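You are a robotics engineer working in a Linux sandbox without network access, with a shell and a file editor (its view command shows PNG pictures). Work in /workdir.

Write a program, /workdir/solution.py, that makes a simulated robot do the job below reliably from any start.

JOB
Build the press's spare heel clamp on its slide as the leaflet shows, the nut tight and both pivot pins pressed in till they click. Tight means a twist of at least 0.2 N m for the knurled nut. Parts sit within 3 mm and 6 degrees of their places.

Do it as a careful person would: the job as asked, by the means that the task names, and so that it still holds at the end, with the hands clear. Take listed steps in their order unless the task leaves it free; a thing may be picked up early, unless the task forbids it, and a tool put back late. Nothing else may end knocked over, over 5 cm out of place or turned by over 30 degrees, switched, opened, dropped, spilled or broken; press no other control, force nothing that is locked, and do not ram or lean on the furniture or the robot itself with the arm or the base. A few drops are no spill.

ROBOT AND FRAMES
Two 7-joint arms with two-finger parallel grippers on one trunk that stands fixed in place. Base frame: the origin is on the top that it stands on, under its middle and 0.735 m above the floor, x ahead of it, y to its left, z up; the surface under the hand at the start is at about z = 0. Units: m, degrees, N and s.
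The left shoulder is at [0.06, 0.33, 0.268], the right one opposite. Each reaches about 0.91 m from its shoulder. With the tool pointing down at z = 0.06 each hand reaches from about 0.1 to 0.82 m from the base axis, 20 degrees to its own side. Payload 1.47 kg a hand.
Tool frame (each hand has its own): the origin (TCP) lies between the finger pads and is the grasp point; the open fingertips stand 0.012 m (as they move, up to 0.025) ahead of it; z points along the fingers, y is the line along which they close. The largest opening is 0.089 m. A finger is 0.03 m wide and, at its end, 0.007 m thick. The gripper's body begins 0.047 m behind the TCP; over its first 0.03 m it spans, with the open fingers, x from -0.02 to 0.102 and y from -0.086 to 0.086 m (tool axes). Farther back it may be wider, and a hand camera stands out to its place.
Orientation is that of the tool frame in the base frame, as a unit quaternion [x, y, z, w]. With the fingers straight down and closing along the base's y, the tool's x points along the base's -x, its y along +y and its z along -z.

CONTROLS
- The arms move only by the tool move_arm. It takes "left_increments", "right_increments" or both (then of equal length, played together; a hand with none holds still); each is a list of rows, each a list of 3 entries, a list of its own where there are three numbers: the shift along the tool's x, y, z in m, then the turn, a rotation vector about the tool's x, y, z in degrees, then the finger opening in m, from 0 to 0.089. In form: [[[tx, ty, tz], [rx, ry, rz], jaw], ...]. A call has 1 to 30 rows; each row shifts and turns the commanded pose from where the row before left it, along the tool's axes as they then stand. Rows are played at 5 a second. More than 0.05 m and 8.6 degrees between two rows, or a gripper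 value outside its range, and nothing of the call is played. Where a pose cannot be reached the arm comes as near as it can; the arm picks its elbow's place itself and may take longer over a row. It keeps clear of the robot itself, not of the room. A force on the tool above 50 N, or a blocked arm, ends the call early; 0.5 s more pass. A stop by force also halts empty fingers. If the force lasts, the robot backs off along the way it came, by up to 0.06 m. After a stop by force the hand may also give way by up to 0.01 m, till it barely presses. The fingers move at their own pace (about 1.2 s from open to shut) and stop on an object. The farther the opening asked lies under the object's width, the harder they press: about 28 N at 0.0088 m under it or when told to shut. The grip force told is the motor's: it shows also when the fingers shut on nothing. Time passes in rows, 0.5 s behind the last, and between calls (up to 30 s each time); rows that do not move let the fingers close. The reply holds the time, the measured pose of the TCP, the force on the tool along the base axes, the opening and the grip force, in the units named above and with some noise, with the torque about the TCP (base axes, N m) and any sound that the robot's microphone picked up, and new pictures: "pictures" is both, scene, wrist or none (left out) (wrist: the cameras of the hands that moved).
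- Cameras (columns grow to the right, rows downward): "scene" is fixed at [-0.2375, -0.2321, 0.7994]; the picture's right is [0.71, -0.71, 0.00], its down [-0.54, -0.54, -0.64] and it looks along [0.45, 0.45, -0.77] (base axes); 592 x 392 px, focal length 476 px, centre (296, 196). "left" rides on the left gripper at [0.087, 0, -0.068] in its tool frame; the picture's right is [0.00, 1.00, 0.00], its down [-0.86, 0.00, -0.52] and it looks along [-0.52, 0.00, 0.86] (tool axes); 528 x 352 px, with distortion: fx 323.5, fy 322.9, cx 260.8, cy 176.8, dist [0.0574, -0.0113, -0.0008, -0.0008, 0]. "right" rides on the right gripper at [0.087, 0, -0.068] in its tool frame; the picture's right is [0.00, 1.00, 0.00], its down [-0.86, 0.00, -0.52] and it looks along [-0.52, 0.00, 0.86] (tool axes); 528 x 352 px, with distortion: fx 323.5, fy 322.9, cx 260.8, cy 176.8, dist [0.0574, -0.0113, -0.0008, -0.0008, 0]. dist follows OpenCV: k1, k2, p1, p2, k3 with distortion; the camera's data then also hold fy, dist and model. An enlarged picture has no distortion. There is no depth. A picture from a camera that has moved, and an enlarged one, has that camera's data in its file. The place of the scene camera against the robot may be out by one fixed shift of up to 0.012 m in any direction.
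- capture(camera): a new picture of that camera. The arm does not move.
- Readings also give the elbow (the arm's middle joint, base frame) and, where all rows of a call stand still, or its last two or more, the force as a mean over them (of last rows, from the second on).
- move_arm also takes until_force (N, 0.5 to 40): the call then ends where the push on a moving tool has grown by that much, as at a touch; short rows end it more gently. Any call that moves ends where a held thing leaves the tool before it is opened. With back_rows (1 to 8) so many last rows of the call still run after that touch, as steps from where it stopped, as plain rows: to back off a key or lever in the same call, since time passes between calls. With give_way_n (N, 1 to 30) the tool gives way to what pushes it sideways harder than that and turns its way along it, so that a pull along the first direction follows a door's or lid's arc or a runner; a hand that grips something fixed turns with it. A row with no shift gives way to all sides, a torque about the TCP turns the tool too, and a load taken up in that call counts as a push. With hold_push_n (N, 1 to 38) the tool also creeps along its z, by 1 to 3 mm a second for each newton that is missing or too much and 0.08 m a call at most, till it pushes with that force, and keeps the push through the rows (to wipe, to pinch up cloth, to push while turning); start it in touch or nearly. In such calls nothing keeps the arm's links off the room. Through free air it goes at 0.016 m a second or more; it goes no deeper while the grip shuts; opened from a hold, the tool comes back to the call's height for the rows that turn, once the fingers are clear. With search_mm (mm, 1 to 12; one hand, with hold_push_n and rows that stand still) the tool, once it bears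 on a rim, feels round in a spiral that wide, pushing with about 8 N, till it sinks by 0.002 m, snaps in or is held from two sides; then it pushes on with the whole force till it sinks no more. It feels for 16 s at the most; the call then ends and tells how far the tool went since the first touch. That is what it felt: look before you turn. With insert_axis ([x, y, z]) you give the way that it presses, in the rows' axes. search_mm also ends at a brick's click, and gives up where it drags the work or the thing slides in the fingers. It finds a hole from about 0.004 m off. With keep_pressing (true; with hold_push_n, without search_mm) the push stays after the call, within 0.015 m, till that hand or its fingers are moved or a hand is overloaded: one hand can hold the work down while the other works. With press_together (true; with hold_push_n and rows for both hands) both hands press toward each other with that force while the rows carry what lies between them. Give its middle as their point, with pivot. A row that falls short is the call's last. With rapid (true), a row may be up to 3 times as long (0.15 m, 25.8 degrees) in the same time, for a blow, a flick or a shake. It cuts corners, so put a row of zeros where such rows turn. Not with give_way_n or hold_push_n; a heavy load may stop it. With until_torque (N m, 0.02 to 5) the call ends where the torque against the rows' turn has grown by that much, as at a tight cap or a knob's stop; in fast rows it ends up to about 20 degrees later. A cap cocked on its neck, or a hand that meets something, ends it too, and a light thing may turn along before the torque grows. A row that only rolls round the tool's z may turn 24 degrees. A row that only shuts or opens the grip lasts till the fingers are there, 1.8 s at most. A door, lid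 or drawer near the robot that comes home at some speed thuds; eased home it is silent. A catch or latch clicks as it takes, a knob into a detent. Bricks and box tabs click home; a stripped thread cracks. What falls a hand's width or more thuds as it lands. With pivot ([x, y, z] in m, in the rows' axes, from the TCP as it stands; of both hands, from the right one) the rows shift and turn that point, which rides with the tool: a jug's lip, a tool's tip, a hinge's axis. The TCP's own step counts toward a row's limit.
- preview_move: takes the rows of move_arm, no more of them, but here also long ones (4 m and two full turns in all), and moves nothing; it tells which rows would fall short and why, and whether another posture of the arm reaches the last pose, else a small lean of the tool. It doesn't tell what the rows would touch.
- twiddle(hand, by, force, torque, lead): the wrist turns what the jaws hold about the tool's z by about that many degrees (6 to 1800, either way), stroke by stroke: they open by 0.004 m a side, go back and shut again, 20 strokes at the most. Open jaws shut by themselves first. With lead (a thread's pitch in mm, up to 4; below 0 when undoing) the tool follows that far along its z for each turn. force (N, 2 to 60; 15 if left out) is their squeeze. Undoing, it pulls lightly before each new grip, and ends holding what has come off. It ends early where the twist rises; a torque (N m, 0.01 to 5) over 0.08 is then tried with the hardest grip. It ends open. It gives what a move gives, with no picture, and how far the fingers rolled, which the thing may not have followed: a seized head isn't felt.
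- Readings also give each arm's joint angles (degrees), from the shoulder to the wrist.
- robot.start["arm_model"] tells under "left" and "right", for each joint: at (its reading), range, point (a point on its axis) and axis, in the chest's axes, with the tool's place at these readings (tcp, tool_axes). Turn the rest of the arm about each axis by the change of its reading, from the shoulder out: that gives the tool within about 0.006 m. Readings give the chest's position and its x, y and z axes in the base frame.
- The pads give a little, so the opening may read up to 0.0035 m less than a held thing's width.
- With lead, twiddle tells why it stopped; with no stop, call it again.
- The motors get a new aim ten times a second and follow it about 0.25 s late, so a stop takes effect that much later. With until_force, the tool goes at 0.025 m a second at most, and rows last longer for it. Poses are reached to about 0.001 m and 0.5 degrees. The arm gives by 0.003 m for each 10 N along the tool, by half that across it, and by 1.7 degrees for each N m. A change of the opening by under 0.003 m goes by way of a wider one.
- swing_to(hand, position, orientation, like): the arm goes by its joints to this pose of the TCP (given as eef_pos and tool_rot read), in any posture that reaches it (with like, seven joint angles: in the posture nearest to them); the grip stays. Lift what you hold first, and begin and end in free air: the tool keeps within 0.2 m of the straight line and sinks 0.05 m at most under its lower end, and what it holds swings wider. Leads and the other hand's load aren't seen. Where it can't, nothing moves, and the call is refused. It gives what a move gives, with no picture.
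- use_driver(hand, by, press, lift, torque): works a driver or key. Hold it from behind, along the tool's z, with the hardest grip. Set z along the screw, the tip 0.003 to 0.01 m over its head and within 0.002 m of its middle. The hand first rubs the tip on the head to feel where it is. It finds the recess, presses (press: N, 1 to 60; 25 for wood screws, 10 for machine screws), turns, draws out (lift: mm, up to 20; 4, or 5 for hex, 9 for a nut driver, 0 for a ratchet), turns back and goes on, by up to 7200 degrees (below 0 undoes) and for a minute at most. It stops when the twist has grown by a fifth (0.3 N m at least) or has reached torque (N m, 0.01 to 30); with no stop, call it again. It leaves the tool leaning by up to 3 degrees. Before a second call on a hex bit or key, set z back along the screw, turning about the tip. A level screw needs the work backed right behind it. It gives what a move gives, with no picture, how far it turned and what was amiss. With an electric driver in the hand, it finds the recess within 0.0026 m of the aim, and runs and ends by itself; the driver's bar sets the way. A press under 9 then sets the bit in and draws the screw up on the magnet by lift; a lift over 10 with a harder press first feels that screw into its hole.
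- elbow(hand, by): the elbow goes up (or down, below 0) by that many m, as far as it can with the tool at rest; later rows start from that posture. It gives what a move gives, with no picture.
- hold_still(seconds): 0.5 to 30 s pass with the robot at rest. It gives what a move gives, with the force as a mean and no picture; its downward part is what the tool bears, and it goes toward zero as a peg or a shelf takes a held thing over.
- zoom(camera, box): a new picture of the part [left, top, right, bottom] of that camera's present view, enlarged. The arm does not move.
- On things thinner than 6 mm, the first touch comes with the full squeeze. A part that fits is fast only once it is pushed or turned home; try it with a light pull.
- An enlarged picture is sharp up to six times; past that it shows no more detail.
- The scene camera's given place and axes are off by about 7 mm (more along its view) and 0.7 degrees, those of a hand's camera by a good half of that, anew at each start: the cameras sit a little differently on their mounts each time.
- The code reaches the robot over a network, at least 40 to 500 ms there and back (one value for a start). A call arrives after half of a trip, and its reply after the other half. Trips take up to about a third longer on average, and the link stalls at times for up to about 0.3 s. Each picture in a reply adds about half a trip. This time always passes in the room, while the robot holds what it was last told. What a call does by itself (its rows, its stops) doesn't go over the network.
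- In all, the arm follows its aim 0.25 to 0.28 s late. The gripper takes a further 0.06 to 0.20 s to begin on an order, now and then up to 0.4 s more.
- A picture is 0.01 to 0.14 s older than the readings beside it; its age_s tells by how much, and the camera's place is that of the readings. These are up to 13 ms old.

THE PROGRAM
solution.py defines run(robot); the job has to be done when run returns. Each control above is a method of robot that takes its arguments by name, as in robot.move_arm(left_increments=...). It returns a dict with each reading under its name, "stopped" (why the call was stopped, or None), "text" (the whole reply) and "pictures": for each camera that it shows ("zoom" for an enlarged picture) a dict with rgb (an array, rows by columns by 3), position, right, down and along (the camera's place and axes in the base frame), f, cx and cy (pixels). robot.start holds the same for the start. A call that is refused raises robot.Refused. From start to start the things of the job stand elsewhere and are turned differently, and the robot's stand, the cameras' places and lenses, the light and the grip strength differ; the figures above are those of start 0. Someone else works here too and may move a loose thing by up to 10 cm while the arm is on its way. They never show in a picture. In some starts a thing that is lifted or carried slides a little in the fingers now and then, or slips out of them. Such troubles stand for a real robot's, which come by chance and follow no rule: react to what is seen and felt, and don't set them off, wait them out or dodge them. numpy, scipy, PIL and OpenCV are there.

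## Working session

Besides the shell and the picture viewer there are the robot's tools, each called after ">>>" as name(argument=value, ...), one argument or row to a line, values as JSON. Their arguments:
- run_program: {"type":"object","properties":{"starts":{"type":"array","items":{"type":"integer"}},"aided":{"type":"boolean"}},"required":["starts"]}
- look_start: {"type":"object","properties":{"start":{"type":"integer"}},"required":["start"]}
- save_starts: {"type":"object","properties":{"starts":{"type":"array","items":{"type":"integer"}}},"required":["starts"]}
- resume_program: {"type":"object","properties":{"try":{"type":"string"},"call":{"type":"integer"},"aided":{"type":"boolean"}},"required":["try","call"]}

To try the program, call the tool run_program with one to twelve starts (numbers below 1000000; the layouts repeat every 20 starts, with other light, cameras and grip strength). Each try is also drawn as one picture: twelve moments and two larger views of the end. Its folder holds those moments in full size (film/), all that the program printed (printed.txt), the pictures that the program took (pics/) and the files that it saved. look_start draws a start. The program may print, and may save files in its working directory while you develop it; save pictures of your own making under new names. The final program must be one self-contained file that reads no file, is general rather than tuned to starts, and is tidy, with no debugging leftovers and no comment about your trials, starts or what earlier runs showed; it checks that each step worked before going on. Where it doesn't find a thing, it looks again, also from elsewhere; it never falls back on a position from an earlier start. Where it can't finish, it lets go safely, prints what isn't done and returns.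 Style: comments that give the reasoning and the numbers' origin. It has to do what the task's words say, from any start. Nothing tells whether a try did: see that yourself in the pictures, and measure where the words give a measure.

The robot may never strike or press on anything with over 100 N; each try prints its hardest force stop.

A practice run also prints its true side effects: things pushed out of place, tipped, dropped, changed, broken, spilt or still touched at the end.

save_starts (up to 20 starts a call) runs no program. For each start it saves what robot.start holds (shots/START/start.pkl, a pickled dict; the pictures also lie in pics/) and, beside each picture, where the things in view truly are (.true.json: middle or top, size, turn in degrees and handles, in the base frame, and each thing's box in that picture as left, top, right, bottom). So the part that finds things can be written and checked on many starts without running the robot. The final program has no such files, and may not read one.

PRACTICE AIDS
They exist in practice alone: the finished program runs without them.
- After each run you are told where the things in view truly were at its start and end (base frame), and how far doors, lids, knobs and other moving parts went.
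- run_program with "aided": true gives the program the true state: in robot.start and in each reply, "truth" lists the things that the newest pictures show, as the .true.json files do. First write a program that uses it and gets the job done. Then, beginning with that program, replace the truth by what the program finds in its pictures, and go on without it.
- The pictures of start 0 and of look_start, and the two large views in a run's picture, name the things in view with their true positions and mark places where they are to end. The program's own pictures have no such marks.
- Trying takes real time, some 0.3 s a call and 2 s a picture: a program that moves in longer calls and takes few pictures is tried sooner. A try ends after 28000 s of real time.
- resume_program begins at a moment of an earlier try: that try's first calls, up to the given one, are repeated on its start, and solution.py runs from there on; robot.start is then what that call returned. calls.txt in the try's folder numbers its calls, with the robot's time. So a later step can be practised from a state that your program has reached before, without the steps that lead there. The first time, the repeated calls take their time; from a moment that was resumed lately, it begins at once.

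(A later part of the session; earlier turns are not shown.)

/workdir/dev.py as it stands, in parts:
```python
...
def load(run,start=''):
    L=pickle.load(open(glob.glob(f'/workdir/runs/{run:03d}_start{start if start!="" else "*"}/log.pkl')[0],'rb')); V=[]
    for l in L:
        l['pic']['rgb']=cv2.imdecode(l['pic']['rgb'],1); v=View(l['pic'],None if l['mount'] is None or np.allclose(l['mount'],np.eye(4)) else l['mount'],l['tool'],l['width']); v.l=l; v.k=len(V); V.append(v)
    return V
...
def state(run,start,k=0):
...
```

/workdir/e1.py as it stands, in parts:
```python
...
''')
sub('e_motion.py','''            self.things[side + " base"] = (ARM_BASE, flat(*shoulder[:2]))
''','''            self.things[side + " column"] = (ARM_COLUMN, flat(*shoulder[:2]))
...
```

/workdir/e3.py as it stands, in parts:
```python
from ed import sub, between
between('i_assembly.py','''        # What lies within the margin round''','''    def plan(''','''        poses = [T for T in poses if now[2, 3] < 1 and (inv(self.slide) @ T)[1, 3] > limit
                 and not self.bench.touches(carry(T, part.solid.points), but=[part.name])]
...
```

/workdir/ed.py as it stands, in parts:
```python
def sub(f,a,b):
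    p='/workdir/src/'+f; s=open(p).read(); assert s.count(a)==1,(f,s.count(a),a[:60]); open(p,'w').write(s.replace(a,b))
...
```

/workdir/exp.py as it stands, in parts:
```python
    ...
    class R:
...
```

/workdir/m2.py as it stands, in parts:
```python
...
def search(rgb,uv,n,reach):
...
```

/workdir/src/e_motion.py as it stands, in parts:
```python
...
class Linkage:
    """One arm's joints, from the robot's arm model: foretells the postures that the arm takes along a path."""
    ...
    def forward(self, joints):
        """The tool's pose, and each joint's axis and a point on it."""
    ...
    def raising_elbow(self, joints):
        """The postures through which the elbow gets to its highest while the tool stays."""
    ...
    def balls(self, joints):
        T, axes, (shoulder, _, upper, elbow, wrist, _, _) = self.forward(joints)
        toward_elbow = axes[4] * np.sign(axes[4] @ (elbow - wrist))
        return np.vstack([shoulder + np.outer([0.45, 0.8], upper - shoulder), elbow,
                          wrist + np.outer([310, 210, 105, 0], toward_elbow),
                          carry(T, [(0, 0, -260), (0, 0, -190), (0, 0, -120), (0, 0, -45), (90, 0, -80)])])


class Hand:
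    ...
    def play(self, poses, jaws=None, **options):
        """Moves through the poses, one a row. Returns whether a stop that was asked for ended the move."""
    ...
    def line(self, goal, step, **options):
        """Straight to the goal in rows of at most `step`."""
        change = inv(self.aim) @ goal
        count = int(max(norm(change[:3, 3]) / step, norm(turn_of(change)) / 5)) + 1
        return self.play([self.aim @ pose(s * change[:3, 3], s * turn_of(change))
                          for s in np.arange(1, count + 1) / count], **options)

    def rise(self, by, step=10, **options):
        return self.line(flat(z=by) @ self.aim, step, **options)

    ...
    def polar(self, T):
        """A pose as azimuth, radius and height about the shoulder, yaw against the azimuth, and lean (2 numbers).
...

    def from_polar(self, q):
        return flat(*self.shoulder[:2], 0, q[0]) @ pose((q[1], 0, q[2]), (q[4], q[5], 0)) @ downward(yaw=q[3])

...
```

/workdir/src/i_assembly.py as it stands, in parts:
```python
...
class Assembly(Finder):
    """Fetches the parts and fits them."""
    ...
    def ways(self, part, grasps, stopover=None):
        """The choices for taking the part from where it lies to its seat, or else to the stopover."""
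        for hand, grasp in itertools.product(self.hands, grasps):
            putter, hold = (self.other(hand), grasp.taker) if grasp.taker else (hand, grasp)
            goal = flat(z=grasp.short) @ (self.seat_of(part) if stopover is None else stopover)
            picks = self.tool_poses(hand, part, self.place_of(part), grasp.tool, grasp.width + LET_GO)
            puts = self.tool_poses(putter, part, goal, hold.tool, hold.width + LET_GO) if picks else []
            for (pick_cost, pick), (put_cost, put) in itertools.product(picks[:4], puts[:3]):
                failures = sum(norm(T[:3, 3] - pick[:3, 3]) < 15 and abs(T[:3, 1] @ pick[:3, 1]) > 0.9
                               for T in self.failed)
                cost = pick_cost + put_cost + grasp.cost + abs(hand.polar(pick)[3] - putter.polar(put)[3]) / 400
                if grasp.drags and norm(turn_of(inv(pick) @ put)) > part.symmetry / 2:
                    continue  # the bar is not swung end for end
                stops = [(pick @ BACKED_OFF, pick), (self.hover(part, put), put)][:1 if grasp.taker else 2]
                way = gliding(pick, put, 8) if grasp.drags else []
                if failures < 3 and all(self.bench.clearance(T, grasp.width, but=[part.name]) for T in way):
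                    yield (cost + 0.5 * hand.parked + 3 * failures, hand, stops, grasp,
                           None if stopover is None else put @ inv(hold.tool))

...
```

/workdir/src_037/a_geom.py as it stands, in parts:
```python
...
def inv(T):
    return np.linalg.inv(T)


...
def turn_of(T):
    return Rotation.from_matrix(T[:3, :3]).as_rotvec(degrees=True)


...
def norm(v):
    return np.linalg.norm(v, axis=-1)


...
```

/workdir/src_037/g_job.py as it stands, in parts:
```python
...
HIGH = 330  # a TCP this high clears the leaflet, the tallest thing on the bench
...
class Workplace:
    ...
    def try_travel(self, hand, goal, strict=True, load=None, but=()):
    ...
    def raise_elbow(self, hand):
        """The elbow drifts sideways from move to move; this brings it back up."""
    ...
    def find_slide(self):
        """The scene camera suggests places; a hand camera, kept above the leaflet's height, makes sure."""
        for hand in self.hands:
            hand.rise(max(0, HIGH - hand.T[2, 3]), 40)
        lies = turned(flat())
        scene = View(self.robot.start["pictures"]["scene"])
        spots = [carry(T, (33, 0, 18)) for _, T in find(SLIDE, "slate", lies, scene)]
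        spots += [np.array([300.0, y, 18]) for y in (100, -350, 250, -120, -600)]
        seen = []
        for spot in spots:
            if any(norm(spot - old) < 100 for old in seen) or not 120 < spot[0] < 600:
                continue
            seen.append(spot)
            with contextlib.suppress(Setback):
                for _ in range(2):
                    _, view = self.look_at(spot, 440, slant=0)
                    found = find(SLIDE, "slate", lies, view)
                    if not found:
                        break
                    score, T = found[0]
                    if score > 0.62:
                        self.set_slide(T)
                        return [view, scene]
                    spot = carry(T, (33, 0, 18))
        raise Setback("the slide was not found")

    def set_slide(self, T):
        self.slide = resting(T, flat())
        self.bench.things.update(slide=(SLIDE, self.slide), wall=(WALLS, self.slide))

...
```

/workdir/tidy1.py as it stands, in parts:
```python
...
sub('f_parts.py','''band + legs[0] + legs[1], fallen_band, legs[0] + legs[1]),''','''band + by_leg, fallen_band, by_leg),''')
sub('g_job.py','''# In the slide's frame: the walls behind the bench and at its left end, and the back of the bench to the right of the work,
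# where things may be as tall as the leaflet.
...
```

```bash
cd /workdir && grep -n " l \| l$" runs/039_start129/trace.txt | cut -c1-250 | head -40; python3 why.py 39 129:3 | grep -v stopover
```

```text
1:1 t0.9 l play<line<rise  p[399.4 351.9 329.7] F[1.5, -0.7, 0.1] M[0.0, 0.0, -0.02] w88.8 q[  59  -42  -43  124  -27   89 -156] 
8:8 preview_move l reaches<try_travel<look_at 1
9:9 t18.4 l play<try_travel<look_at  p[249.2 340.3 318.4] F[0.1, 0.1, 1.0] M[-0.01, 0.01, 0.04] w88.8 q[ 101  -67  -41  131  -32  136 -166] 
10:10 zoom l look<_look2<look_at 1
72:72 preview_move l reaches<try_travel<look_at 14
73:73 t179.0 l play<try_travel<look_at  p[324.7 437.5 231.6] F[-1.3, -0.5, 1.1] M[0.01, 0.01, 0.04] w88.8 q[  87  -90  -53  131  -54  131 -151] 
74:74 zoom l look<_look2<look_at 14
75:75 preview_move l reaches<try_travel<look_at 15
76:76 t182.0 l play<try_travel<look_at  p[303.8 432.9 153.8] F[-0.3, -0.1, -0.5] M[-0.03, -0.01, -0.02] w88.8 q[  82 -102  -59  146  -67  132 -168] 
77:77 zoom l look<_look2<look_at 15
78:78 preview_move l reaches<try_travel<look_at 16
79:79 t187.8 l play<try_travel<look_at  p[168.9  86.1 184.3] F[-0.1, 0.4, -0.2] M[0.01, -0.02, -0.02] w88.8 q[ 171  -68  -66  136  -52  119 -167] 
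80:80 zoom l look<_look2<look_at 16
81:81 preview_move l reaches<try_travel<look_at 17
82:82 t192.7 l play<try_travel<look_at  p[351.5  80.9 219.2] F[0.8, 0.0, 0.1] M[0.01, -0.02, 0.01] w88.8 q[ 162  -92  -56  118  -73  136 -175] 
83:83 zoom l look<_look2<look_at 17
90:90 preview_move l reaches<try_travel<look_at 19
91:91 t227.4 l play<try_travel<look_at  p[262.3 104.  227.7] F[0.6, 0.4, -0.6] M[0.0, -0.03, -0.01] w88.8 q[ 166  -98  -49  132  -64  141 -175] 
92:92 zoom l look<_look2<look_at 19
93:93 preview_move l reaches<try_travel<look_at 20
94:94 t232.5 l play<try_travel<look_at  p[247.3 340.8 227.3] F[-0.4, 0.1, 0.5] M[0.05, -0.03, 0.0] w88.8 q[ 119  -97  -50  141  -38  146 -138] 
95:95 zoom l look<_look2<look_at 20
96:96 preview_move l reaches<try_travel<look_at 21
97:97 t236.4 l play<try_travel<look_at  p[364.6 395.9 227.6] F[-0.3, 0.2, -0.2] M[0.01, -0.01, -0.02] w88.8 q[ 118  -96  -53  125  -64  154 -167] 
98:98 zoom l look<_look2<look_at 21
99:99 preview_move l reaches<try_travel<look_at 22
100:100 t239.4 l play<try_travel<look_at  p[317.4 403.  146.1] F[0.6, -0.5, 0.2] M[0.02, 0.0, -0.01] w88.8 q[ 105 -104  -62  142  -69  149 -168] 
101:101 zoom l look<_look2<look_at 22
102:102 preview_move l reaches<try_travel<look_at 23
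103:103 t246.0 l play<try_travel<look_at  p[170.   84.7 186.4] F[-0.1, 0.2, -0.6] M[-0.02, -0.02, -0.04] w88.8 q[ 174  -74  -66  134  -53  125 -164] 
104:104 zoom l look<_look2<look_at 23
105:105 preview_move l reaches<try_travel<look_at 24
106:106 t250.4 l play<try_travel<look_at  p[351.2  83.1 217.3] F[0.4, 0.2, 0.5] M[0.03, -0.03, 0.02] w88.8 q[ 162  -93  -56  118  -73  137 -176] 
107:107 zoom l look<_look2<look_at 24
113:113 preview_move l reaches<try_travel<look_at 26
114:114 t279.1 l play<try_travel<look_at  p[259.7 104.5 227.8] F[1.5, -0.2, 0.1] M[-0.01, 0.01, 0.0] w88.8 q[ 166  -97  -49  133  -63  140 -175] 
115:115 zoom l look<_look2<look_at 26
116:116 preview_move l reaches<try_travel<look_at left hand would fall short: row 4, 5 (row 4: the arm would meet the robot's body; short by 0.006 m and 1.0 degrees; another posture of the arm reaches the last pose)
117:117 preview_move l reaches<try_travel<look_at 27
118:118 t284.0 l play<try_travel<look_at  p[235.3 335.8 227.2] F[0.4, 0.6, -0.2] M[-0.02, 0.01, -0.02] w88.8 q[ 124  -98  -46  147  -38  148 -150] 
## 129 3 heel band (345.4,428.8,0.0,-6.2) 0 slide frame (126.1,343.7,0.0,-6.3) [('left', True, array([  3., 189., 318., 117.]), array([ 101.,  -67.,  -41.,  131.,  -32.,  136., -166.])), ('right', True, array([-31., 410., 329.,   6.]), array([  4., -16., -31., 114.,  -8.,  80.,   1.]))]
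left picks [0, 1, 2, 3, 4, 5, 6, 7, 8, 9, 10, 11, 12, 13, 14, 15, 16, 17, 18, 19, 20, 21, 22, 23, 24, 25, 26, 27, 28, 29, 35, 36, 37, 38, 39, 40, 41, 42, 43, 44, 45, 46, 47, 48, 49, 50, 51, 52, 53, 54, 55, 56, 57, 58, 59, 60, 61, 62, 63, 64, 65, 66, 67, 68, 69] puts [0, 1, 2, 3, 4, 5, 6, 7, 8, 9, 10, 11, 12, 13, 14, 15, 16, 17, 18, 19, 20, 21, 22, 23, 24, 30, 31, 32, 33, 34, 35, 36, 37, 38, 39, 40, 41, 42, 43, 44, 50, 51, 52, 53, 54, 55, 56, 57, 58, 59, 60, 61, 62, 63, 64, 65, 66, 67, 68, 69]
   1.4 20 [ 25. 282.  43. -91.   0.   0.] [-49. 303.  61. -11.   0.   0.] ['no route']
   1.5 15 [ 19. 266.  43.  35.   0.   0.] [-53. 329.  61. 113.   0.   0.] ['no route']
right picks [] puts [0, 1, 2, 3, 4, 5, 6, 7, 8, 9, 15, 16, 17, 18, 19, 20, 21, 22, 23, 24, 25, 26, 27, 28, 29, 30, 31, 32, 33, 34, 35, 36, 37, 38, 39, 40, 41, 42, 43, 44, 45, 46, 47, 48, 49, 50, 51, 52, 53, 54, 55, 56, 57, 58, 59, 60, 61, 62, 63, 64, 65, 66, 67, 68, 69]
   neither hand can get hold of it
  time 82.7
```

View /workdir/runs/039_start129/film.png

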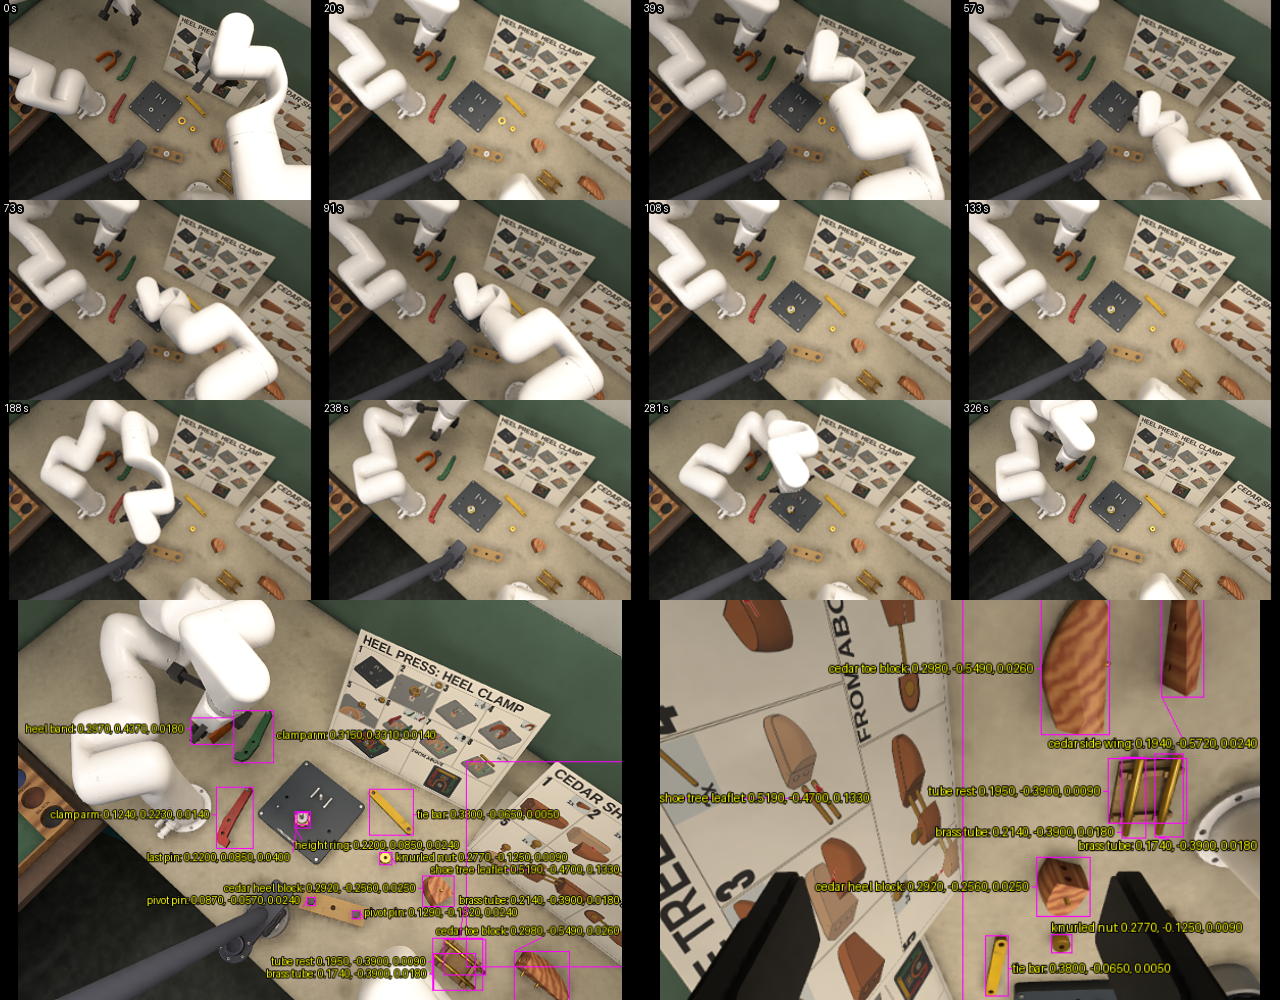

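```bash
cd /workdir && cat > t5.py <<'EOF'
from stress import *
import re
def unwind(self,hand):
    azimuth, _, _, twist = hand.polar(hand.aim)[:4]; ok=False
    for strict, turn in itertools.product((True, False), (0, -20, 20, -40, 40)):
        if self.try_travel(hand, hand.from_polar([azimuth + turn, 410, HIGH, np.clip(twist, -90, 90), 0, 0]), strict): ok=(strict,turn); break
    q=hand.joints.round(); self.raise_elbow(hand); return ok,q,hand.joints.round()
for l in open('runs/039_start129/trace.txt'):
    m=re.search(r' l play.* q\[(.*?)\]',l)
    if m:
        w,d=state(39,129,3); w.set_slide(w.slide); h=w.hands[0]; h.joints=np.array(m[1].split(),float); h.aim=h.T=h.linkage.forward(h.joints)[0]
        print(h.joints,h.polar(h.aim).round(),len(h.linkage.raising_elbow(h.joints)),unwind(w,h))
print('starts')
for d in sorted(glob.glob('shots/*')):
    w=Assembly(SimpleNamespace(start=pickle.load(open(d+'/start.pkl','rb'))))
    for h in w.hands: h.rise(max(0,HIGH-h.T[2,3]),40)
    for h in w.hands: print(d,h.joints.round(),h.polar(h.aim).round()[:4],unwind(w,h))
EOF
python3 t5.py | sed 's/array//g; s/\.//g; s/  */ /g' | head -70
```

```text
[ 59 -42 -43 124 -27 89 -156] [ 3 342 331 176 -0 -0] 7 (False, ([ 59, -42, -43, 124, -27, 89, -156]), ([ 59, -42, -43, 124, -27, 89, -156]))
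[ 101 -67 -41 131 -32 136 -166] [ 4 190 319 117 28 13] 1 (False, ([ 101, -67, -41, 131, -32, 136, -166]), ([ 101, -67, -41, 131, -32, 136, -166]))
[ 87 -90 -53 131 -54 131 -151] [ 22 283 231 137 10 13] 9 (False, ([ 87, -90, -53, 131, -54, 131, -151]), ([ 70, -67, -57, 134, -46, 111, -167]))
[ 82 -102 -59 146 -67 132 -168] [ 23 267 155 118 14 7] 1 (False, ([ 82, -102, -59, 146, -67, 132, -168]), ([ 82, -102, -59, 146, -67, 132, -168]))
[ 171 -68 -66 136 -52 119 -167] [-67 270 185 127 24 17] 1 (False, ([ 171, -68, -66, 136, -52, 119, -167]), ([ 171, -68, -66, 136, -52, 119, -167]))
[ 162 -92 -56 118 -73 136 -175] [-41 384 222 121 13 8] 1 (False, ([ 162, -92, -56, 118, -73, 136, -175]), ([ 162, -92, -56, 118, -73, 136, -175]))
[ 166 -98 -49 132 -64 141 -175] [-48 305 226 109 15 5] 1 (False, ([ 166, -98, -49, 132, -64, 141, -175]), ([ 166, -98, -49, 132, -64, 141, -175]))
[ 119 -97 -50 141 -38 146 -138] [ 3 186 227 118 27 14] 11 (False, ([ 119, -97, -50, 141, -38, 146, -138]), ([ 96, -71, -49, 146, -39, 125, -167]))
[ 118 -96 -53 125 -64 154 -167] [ 12 312 228 108 29 10] 1 (False, ([ 118, -96, -53, 125, -64, 154, -167]), ([ 118, -96, -53, 125, -64, 154, -167]))
[ 105 -104 -62 142 -69 149 -168] [ 16 268 149 104 30 7] 1 (False, ([ 105, -104, -62, 142, -69, 149, -168]), ([ 105, -104, -62, 142, -69, 149, -168]))
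[ 174 -74 -66 134 -53 125 -164] [-66 270 188 126 25 19] 3 (False, ([ 174, -74, -66, 134, -53, 125, -164]), ([ 174, -74, -66, 134, -53, 125, -164]))
[ 162 -93 -56 118 -73 137 -176] [-40 382 218 120 13 9] 1 (False, ([ 162, -93, -56, 118, -73, 137, -176]), ([ 162, -93, -56, 118, -73, 137, -176]))
[ 166 -97 -49 133 -63 140 -175] [-49 300 228 109 15 5] 1 (False, ([ 166, -97, -49, 133, -63, 140, -175]), ([ 166, -97, -49, 133, -63, 140, -175]))
[ 124 -98 -46 147 -38 148 -150] [ 1 175 225 99 30 5] 6 (False, ([ 124, -98, -46, 147, -38, 148, -150]), ([ 124, -98, -46, 147, -38, 148, -150]))
starts
shots/0 [-49 -34 33 125 18 84 158] [ 4 342 330 176] ((True, 0), ([-35, -15, 27, 114, 7, 80, 84]), ([-35, -15, 27, 114, 7, 80, 84]))
shots/0 [ 31 9 10 88 -1 84 -140] [ 39 521 342 141] ((True, 0), ([ 29, -14, 9, 114, 2, 79, -92]), ([ 29, -14, 9, 114, 2, 79, -92]))
shots/1 [-48 -19 21 118 7 80 150] [ 23 391 330 157] ((True, -20), ([-30, -15, 24, 114, 6, 79, 85]), ([-30, -15, 24, 114, 6, 79, 85]))
shots/1 [ 34 12 9 85 -2 83 -137] [ 42 539 330 138] ((True, 0), ([ 33, -14, 8, 114, 2, 79, -92]), ([ 33, -14, 8, 114, 2, 79, -92]))
shots/10 [-51 -40 19 127 12 91 145] [ 20 285 362 160] ((True, -20), ([-30, -15, 26, 114, 7, 80, 84]), ([-30, -15, 26, 114, 7, 80, 84]))
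shots/10 [ 44 4 5 93 -0 83 -131] [ 48 497 347 132] ((True, 0), ([ 42, -13, 5, 114, 1, 79, -91]), ([ 42, -13, 5, 114, 1, 79, -91]))
shots/100 [ 70 -53 -37 128 -29 98 -140] [ -5 291 344 -175] ((True, 0), ([ 59, -20, -45, 114, -15, 81, -77]), ([ 34, -15, -25, 114, -6, 80, -84]))
shots/100 [ 15 12 24 86 -5 83 -141] [ 36 535 330 144] ((True, 0), ([ 12, -14, 21, 114, 5, 79, -95]), ([ 12, -14, 21, 114, 5, 79, -95]))
shots/101 [-60 -22 27 119 10 81 144] [ 27 381 334 153] ((True, -20), ([-41, -16, 30, 114, 8, 80, 83]), ([-41, -16, 30, 114, 8, 80, 83]))
shots/101 [ 46 5 4 94 -0 81 -130] [ 49 504 330 131] ((True, 0), ([ 45, -13, 4, 114, 1, 79, -91]), ([ 45, -13, 4, 114, 1, 79, -91]))
shots/102 [-40 -24 8 122 3 82 147] [ 30 357 339 150] (False, ([-40, -24, 8, 122, 3, 82, 147]), ([-40, -24, 8, 122, 3, 82, 147]))
shots/102 [ 45 6 5 91 -0 83 -130] [ 50 508 344 130] ((True, 0), ([ 44, -13, 5, 114, 1, 79, -91]), ([ 44, -13, 5, 114, 1, 79, -91]))
shots/103 [-43 -29 7 127 3 82 142] [ 34 332 330 146] (False, ([-43, -29, 7, 127, 3, 82, 142]), ([-43, -29, 7, 127, 3, 82, 142]))
shots/103 [ 42 18 4 78 -1 85 -134] [ 45 563 330 135] ((True, 0), ([ 42, -13, 3, 114, 1, 79, -91]), ([ 42, -13, 3, 114, 1, 79, -91]))
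shots/104 [ 44 8 8 91 -1 81 -128] [ -51 519 330 -129] ((True, 0), ([ 43, -14, 7, 114, 2, 79, -91]), ([ 43, -14, 7, 114, 2, 79, -91]))
shots/104 [-59 -31 29 125 14 83 144] [ -21 345 330 -159] ((True, 0), ([-49, -15, 24, 114, 6, 79, 85]), ([-49, -15, 24, 114, 6, 79, 85]))
shots/105 [-44 -27 20 124 9 82 152] [ 19 350 330 161] ((True, -20), ([-25, -15, 22, 114, 6, 79, 85]), ([-25, -15, 22, 114, 6, 79, 85]))
shots/105 [ 31 9 9 86 -1 86 -140] [ 39 519 354 141] ((True, 0), ([ 29, -14, 9, 114, 2, 79, -92]), ([ 29, -14, 9, 114, 2, 79, -92]))
shots/106 [ 31 12 12 86 -3 83 -137] [ -42 538 330 -138] ((True, 0), ([ 29, -14, 11, 114, 3, 79, -92]), ([ 29, -14, 11, 114, 3, 79, -92]))
shots/106 [-87 -15 -2 116 -0 79 92] [-89 400 330 -91] ((True, 0), ([-87, -13, -2, 114, -0, 79, 90]), ([-87, -13, -2, 114, -0, 79, 90]))
shots/107 [-50 -24 24 121 10 81 151] [ 20 370 330 160] ((True, -20), ([-30, -15, 26, 114, 7, 80, 84]), ([-30, -15, 26, 114, 7, 80, 84]))
shots/107 [ 30 9 12 89 -2 82 -139] [ 40 525 330 140] ((True, 0), ([ 28, -14, 10, 114, 3, 79, -92]), ([ 28, -14, 10, 114, 3, 79, -92]))
shots/108 [ 29 20 14 75 -5 85 -137] [ -40 571 330 -140] ((True, 0), ([ 27, -14, 11, 114, 3, 79, -92]), ([ 27, -14, 11, 114, 3, 79, -92]))
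shots/108 [-89 -15 -0 116 -0 79 91] [-89 400 330 -91] ((True, 0), ([-88, -13, -0, 114, -0, 79, 90]), ([-88, -13, -0, 114, -0, 79, 90]))
shots/109 [ 72 -49 -40 128 -29 93 -139] [ -9 313 330 -171] ((True, 0), ([ 62, -20, -44, 114, -14, 81, -78]), ([ 36, -15, -24, 114, -6, 79, -85]))
shots/109 [ 31 9 9 86 -1 85 -140] [ 39 520 351 141] ((True, 0), ([ 29, -14, 9, 114, 2, 79, -92]), ([ 29, -14, 9, 114, 2, 79, -92]))
shots/11 [ 43 2 4 98 -0 80 -132] [ -47 489 330 -133] ((True, 0), ([ 42, -13, 5, 114, 1, 79, -91]), ([ 42, -13, 5, 114, 1, 79, -91]))
shots/11 [-79 -15 -8 114 -2 81 93] [-89 401 342 -91] ((True, 0), ([-79, -14, -8, 114, -2, 79, 92]), ([-79, -14, -8, 114, -2, 79, 92]))
shots/110 [-51 -25 17 123 7 81 144] [ 29 359 330 151] ((True, -20), ([-33, -15, 21, 114, 5, 79, 85]), ([-33, -15, 21, 114, 5, 79, 85]))
shots/110 [ 35 12 8 86 -2 83 -137] [ 42 537 330 138] ((True, 0), ([ 34, -14, 7, 114, 2, 79, -91]), ([ 34, -14, 7, 114, 2, 79, -91]))
shots/111 [ 38 16 7 80 -2 84 -135] [ -44 556 330 -136] ((True, 0), ([ 37, -14, 6, 114, 1, 79, -91]), ([ 37, -14, 6, 114, 1, 79, -91]))
shots/111 [-88 -15 -1 111 -0 84 91] [-89 400 359 -91] ((True, 0), ([-88, -13, -1, 114, -0, 79, 90]), ([-88, -13, -1, 114, -0, 79, 90]))
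shots/112 [-53 -20 14 115 5 85 140] [ 35 375 362 145] ((False, 0), ([-46, -14, 9, 114, 2, 79, 88]), ([-46, -14, 9, 114, 2, 79, 88]))
shots/112 [ 46 5 4 94 -0 81 -130] [ 50 505 330 130] ((True, 0), ([ 45, -13, 4, 114, 1, 79, -91]), ([ 45, -13, 4, 114, 1, 79, -91]))
shots/113 [ 45 6 6 93 -1 81 -129] [ -50 510 330 -130] ((True, 0), ([ 44, -14, 5, 114, 1, 79, -91]), ([ 44, -14, 5, 114, 1, 79, -91]))
shots/113 [-88 -15 -1 116 -0 79 91] [-89 401 330 -91] ((True, 0), ([-88, -13, -1, 114, -0, 79, 90]), ([-88, -13, -1, 114, -0, 79, 90]))
shots/114 [ 44 3 4 97 -0 80 -132] [ -48 493 330 -132] ((True, 0), ([ 42, -13, 5, 114, 1, 79, -91]), ([ 42, -13, 5, 114, 1, 79, -91]))
shots/114 [-85 -15 -3 116 -1 79 92] [-89 400 330 -91] ((True, 0), ([-85, -13, -3, 114, -1, 79, 91]), ([-85, -13, -3, 114, -1, 79, 91]))
shots/115 [ 34 11 8 82 -2 87 -138] [ -41 531 359 -139] ((True, 0), ([ 32, -14, 7, 114, 2, 79, -92]), ([ 32, -14, 7, 114, 2, 79, -92]))
shots/115 [-57 -26 32 121 13 82 150] [ -17 369 330 -163] ((True, 0), ([-46, -15, 25, 114, 6, 80, 84]), ([-46, -15, 25, 114, 6, 80, 84]))
shots/116 [-69 -23 37 117 14 81 144] [ 23 390 330 156] ((True, -20), ([-49, -18, 39, 114, 11, 80, 80]), ([-49, -18, 39, 114, 11, 80, 80]))
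shots/116 [ 43 5 7 95 -1 81 -130] [ 49 504 330 131] ((True, 0), ([ 41, -14, 7, 114, 2, 79, -91]), ([ 41, -14, 7, 114, 2, 79, -91]))
shots/117 [ 27 23 15 70 -6 87 -138] [ -38 584 330 -142] ((True, 0), ([ 24, -14, 12, 114, 3, 79, -93]), ([ 24, -14, 12, 114, 3, 79, -93]))
shots/117 [-89 -15 1 116 0 79 91] [-89 400 330 -91] ((True, 0), ([-89, -13, 0, 114, 0, 79, 90]), ([-89, -13, 0, 114, 0, 79, 90]))
shots/118 [-46 -21 12 120 4 80 144] [ 32 376 330 148] (False, ([-46, -21, 12, 120, 4, 80, 144]), ([-46, -21, 12, 120, 4, 80, 144]))
shots/118 [ 43 7 9 92 -1 81 -129] [ 51 513 330 129] ((True, 0), ([ 41, -14, 8, 114, 2, 79, -92]), ([ 41, -14, 8, 114, 2, 79, -92]))
shots/119 [ 42 4 7 95 -1 81 -131] [ -49 500 330 -131] ((True, 0), ([ 40, -14, 8, 114, 2, 79, -92]), ([ 40, -14, 8, 114, 2, 79, -92]))
shots/119 [-62 -22 30 119 11 81 144] [ -26 383 330 -154] ((True, 0), ([-53, -15, 24, 114, 6, 79, 85]), ([-53, -15, 24, 114, 6, 79, 85]))
shots/12 [-50 -23 13 121 5 82 141] [ 33 362 339 147] ((True, -20), ([-33, -14, 17, 114, 4, 79, 86]), ([-33, -14, 17, 114, 4, 79, 86]))
shots/12 [ 47 8 5 86 -1 86 -129] [ 51 516 359 129] ((True, 0), ([ 46, -13, 4, 114, 1, 79, -91]), ([ 46, -13, 4, 114, 1, 79, -91]))
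shots/13 [ 34 18 14 77 -4 85 -132] [ -45 563 330 -135] ((True, 0), ([ 32, -14, 12, 114, 3, 79, -93]), ([ 32, -14, 12, 114, 3, 79, -93]))
shots/13 [-79 -15 -8 116 -2 79 93] [-89 400 330 -91] ((True, 0), ([-79, -14, -8, 114, -2, 79, 92]), ([-79, -14, -8, 114, -2, 79, 92]))
shots/14 [ 18 21 24 74 -8 86 -140] [ -35 573 330 -145] ((True, 0), ([ 13, -14, 20, 114, 5, 79, -94]), ([ 13, -14, 20, 114, 5, 79, -94]))
shots/14 [-85 -15 -3 111 -1 84 92] [-89 400 357 -91] ((True, 0), ([-85, -13, -3, 114, -1, 79, 91]), ([-85, -13, -3, 114, -1, 79, 91]))
shots/15 [ 28 10 13 89 -2 82 -138] [ -40 527 330 -140] ((True, 0), ([ 26, -14, 12, 114, 3, 79, -93]), ([ 26, -14, 12, 114, 3, 79, -93]))
```

```bash
cd /workdir && cat > e4.py <<'EOF'
from ed import sub, between
sub('e_motion.py','''    def from_polar(self, q):''','''    def unwind(self):
        """Turns joint 7 back toward its middle: the tool may begin wound further than the 180 that `polar` covers."""
        eased = np.r_[self.joints[:6], np.clip(self.joints[6], -70, 70)]
        self.line(self.aim @ inv(self.linkage.forward(self.joints)[0]) @ self.linkage.forward(eased)[0], 40)

    def from_polar(self, q):''')
sub('g_job.py','''            hand.rise(max(0, HIGH - hand.T[2, 3]), 40)
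''','''            hand.rise(max(0, HIGH - hand.T[2, 3]), 40)
            hand.unwind()
            self.raise_elbow(hand)
''')
sub('i_assembly.py','''                cost = pick_cost + put_cost + grasp.cost + abs(hand.polar(pick)[3] - putter.polar(put)[3]) / 400
                if grasp.drags and norm(turn_of(inv(pick) @ put)) > part.symmetry / 2:
                    continue  # the bar is not swung end for end
''','''                twist = abs(hand.polar(pick)[3] - putter.polar(put)[3])
                cost = pick_cost + put_cost + grasp.cost + twist / 400
                if grasp.drags and max(twist, norm(turn_of(inv(pick) @ put))) > part.symmetry / 2:
                    continue  # the bar is not swung end for end, nor joint 7 through its stop
''')
EOF
python3 e4.py; cat > t6.py <<'EOF'
from stress import *
for d in sorted(glob.glob('shots/*')):
    w=Assembly(SimpleNamespace(start=pickle.load(open(d+'/start.pkl','rb')))); out=[]
    for h in w.hands:
        h.rise(max(0,HIGH-h.T[2,3]),40); h.unwind(); w.raise_elbow(h)
    a,b=[h.linkage.balls(h.joints) for h in w.hands]; R=Linkage.RADII
    print(d[6:],(norm(a[:,None]-b)-R[:,None]-R).min().round(),[int(h.polar(h.aim)[3]) for h in w.hands],end='; ')
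EOF
python3 t6.py; ./build.sh && python3 lint.py && ./build.sh dev
```

```text
0 164.0 [87, 71]; 1 264.0 [76, 71]; 10 200.0 [84, 70]; 100 140.0 [-105, 73]; 101 245.0 [79, 70]; 102 262.0 [73, 70]; 103 267.0 [73, 70]; 104 198.0 [-70, -84]; 105 258.0 [79, 70]; 106 304.0 [-71, -69]; 107 258.0 [79, 71]; 108 332.0 [-72, -69]; 109 79.0 [-101, 70]; 11 241.0 [-70, -68]; 110 289.0 [77, 71]; 111 287.0 [-71, -69]; 112 248.0 [74, 70]; 113 214.0 [-70, -69]; 114 233.0 [-70, -69]; 115 235.0 [-71, -82]; 116 233.0 [82, 70]; 117 351.0 [-73, -70]; 118 245.0 [73, 70]; 119 248.0 [-70, -80]; 12 246.0 [75, 70]; 13 282.0 [-72, -67]; 14 377.0 [-75, -69]; 15 313.0 [-71, -78]; 16 309.0 [74, 71]; 17 267.0 [-73, -69]; 18 205.0 [85, 71]; 19 345.0 [-75, -76]; 2 213.0 [74, 70]; 3 212.0 [78, 70]; 4 214.0 [-70, -85]; 5 267.0 [79, 70]; 6 221.0 [-70, -69]; 7 247.0 [82, 74]; 8 207.0 [-70, -69]; 9 112.0 [-96, 69]; long lines [] lines 1903
```

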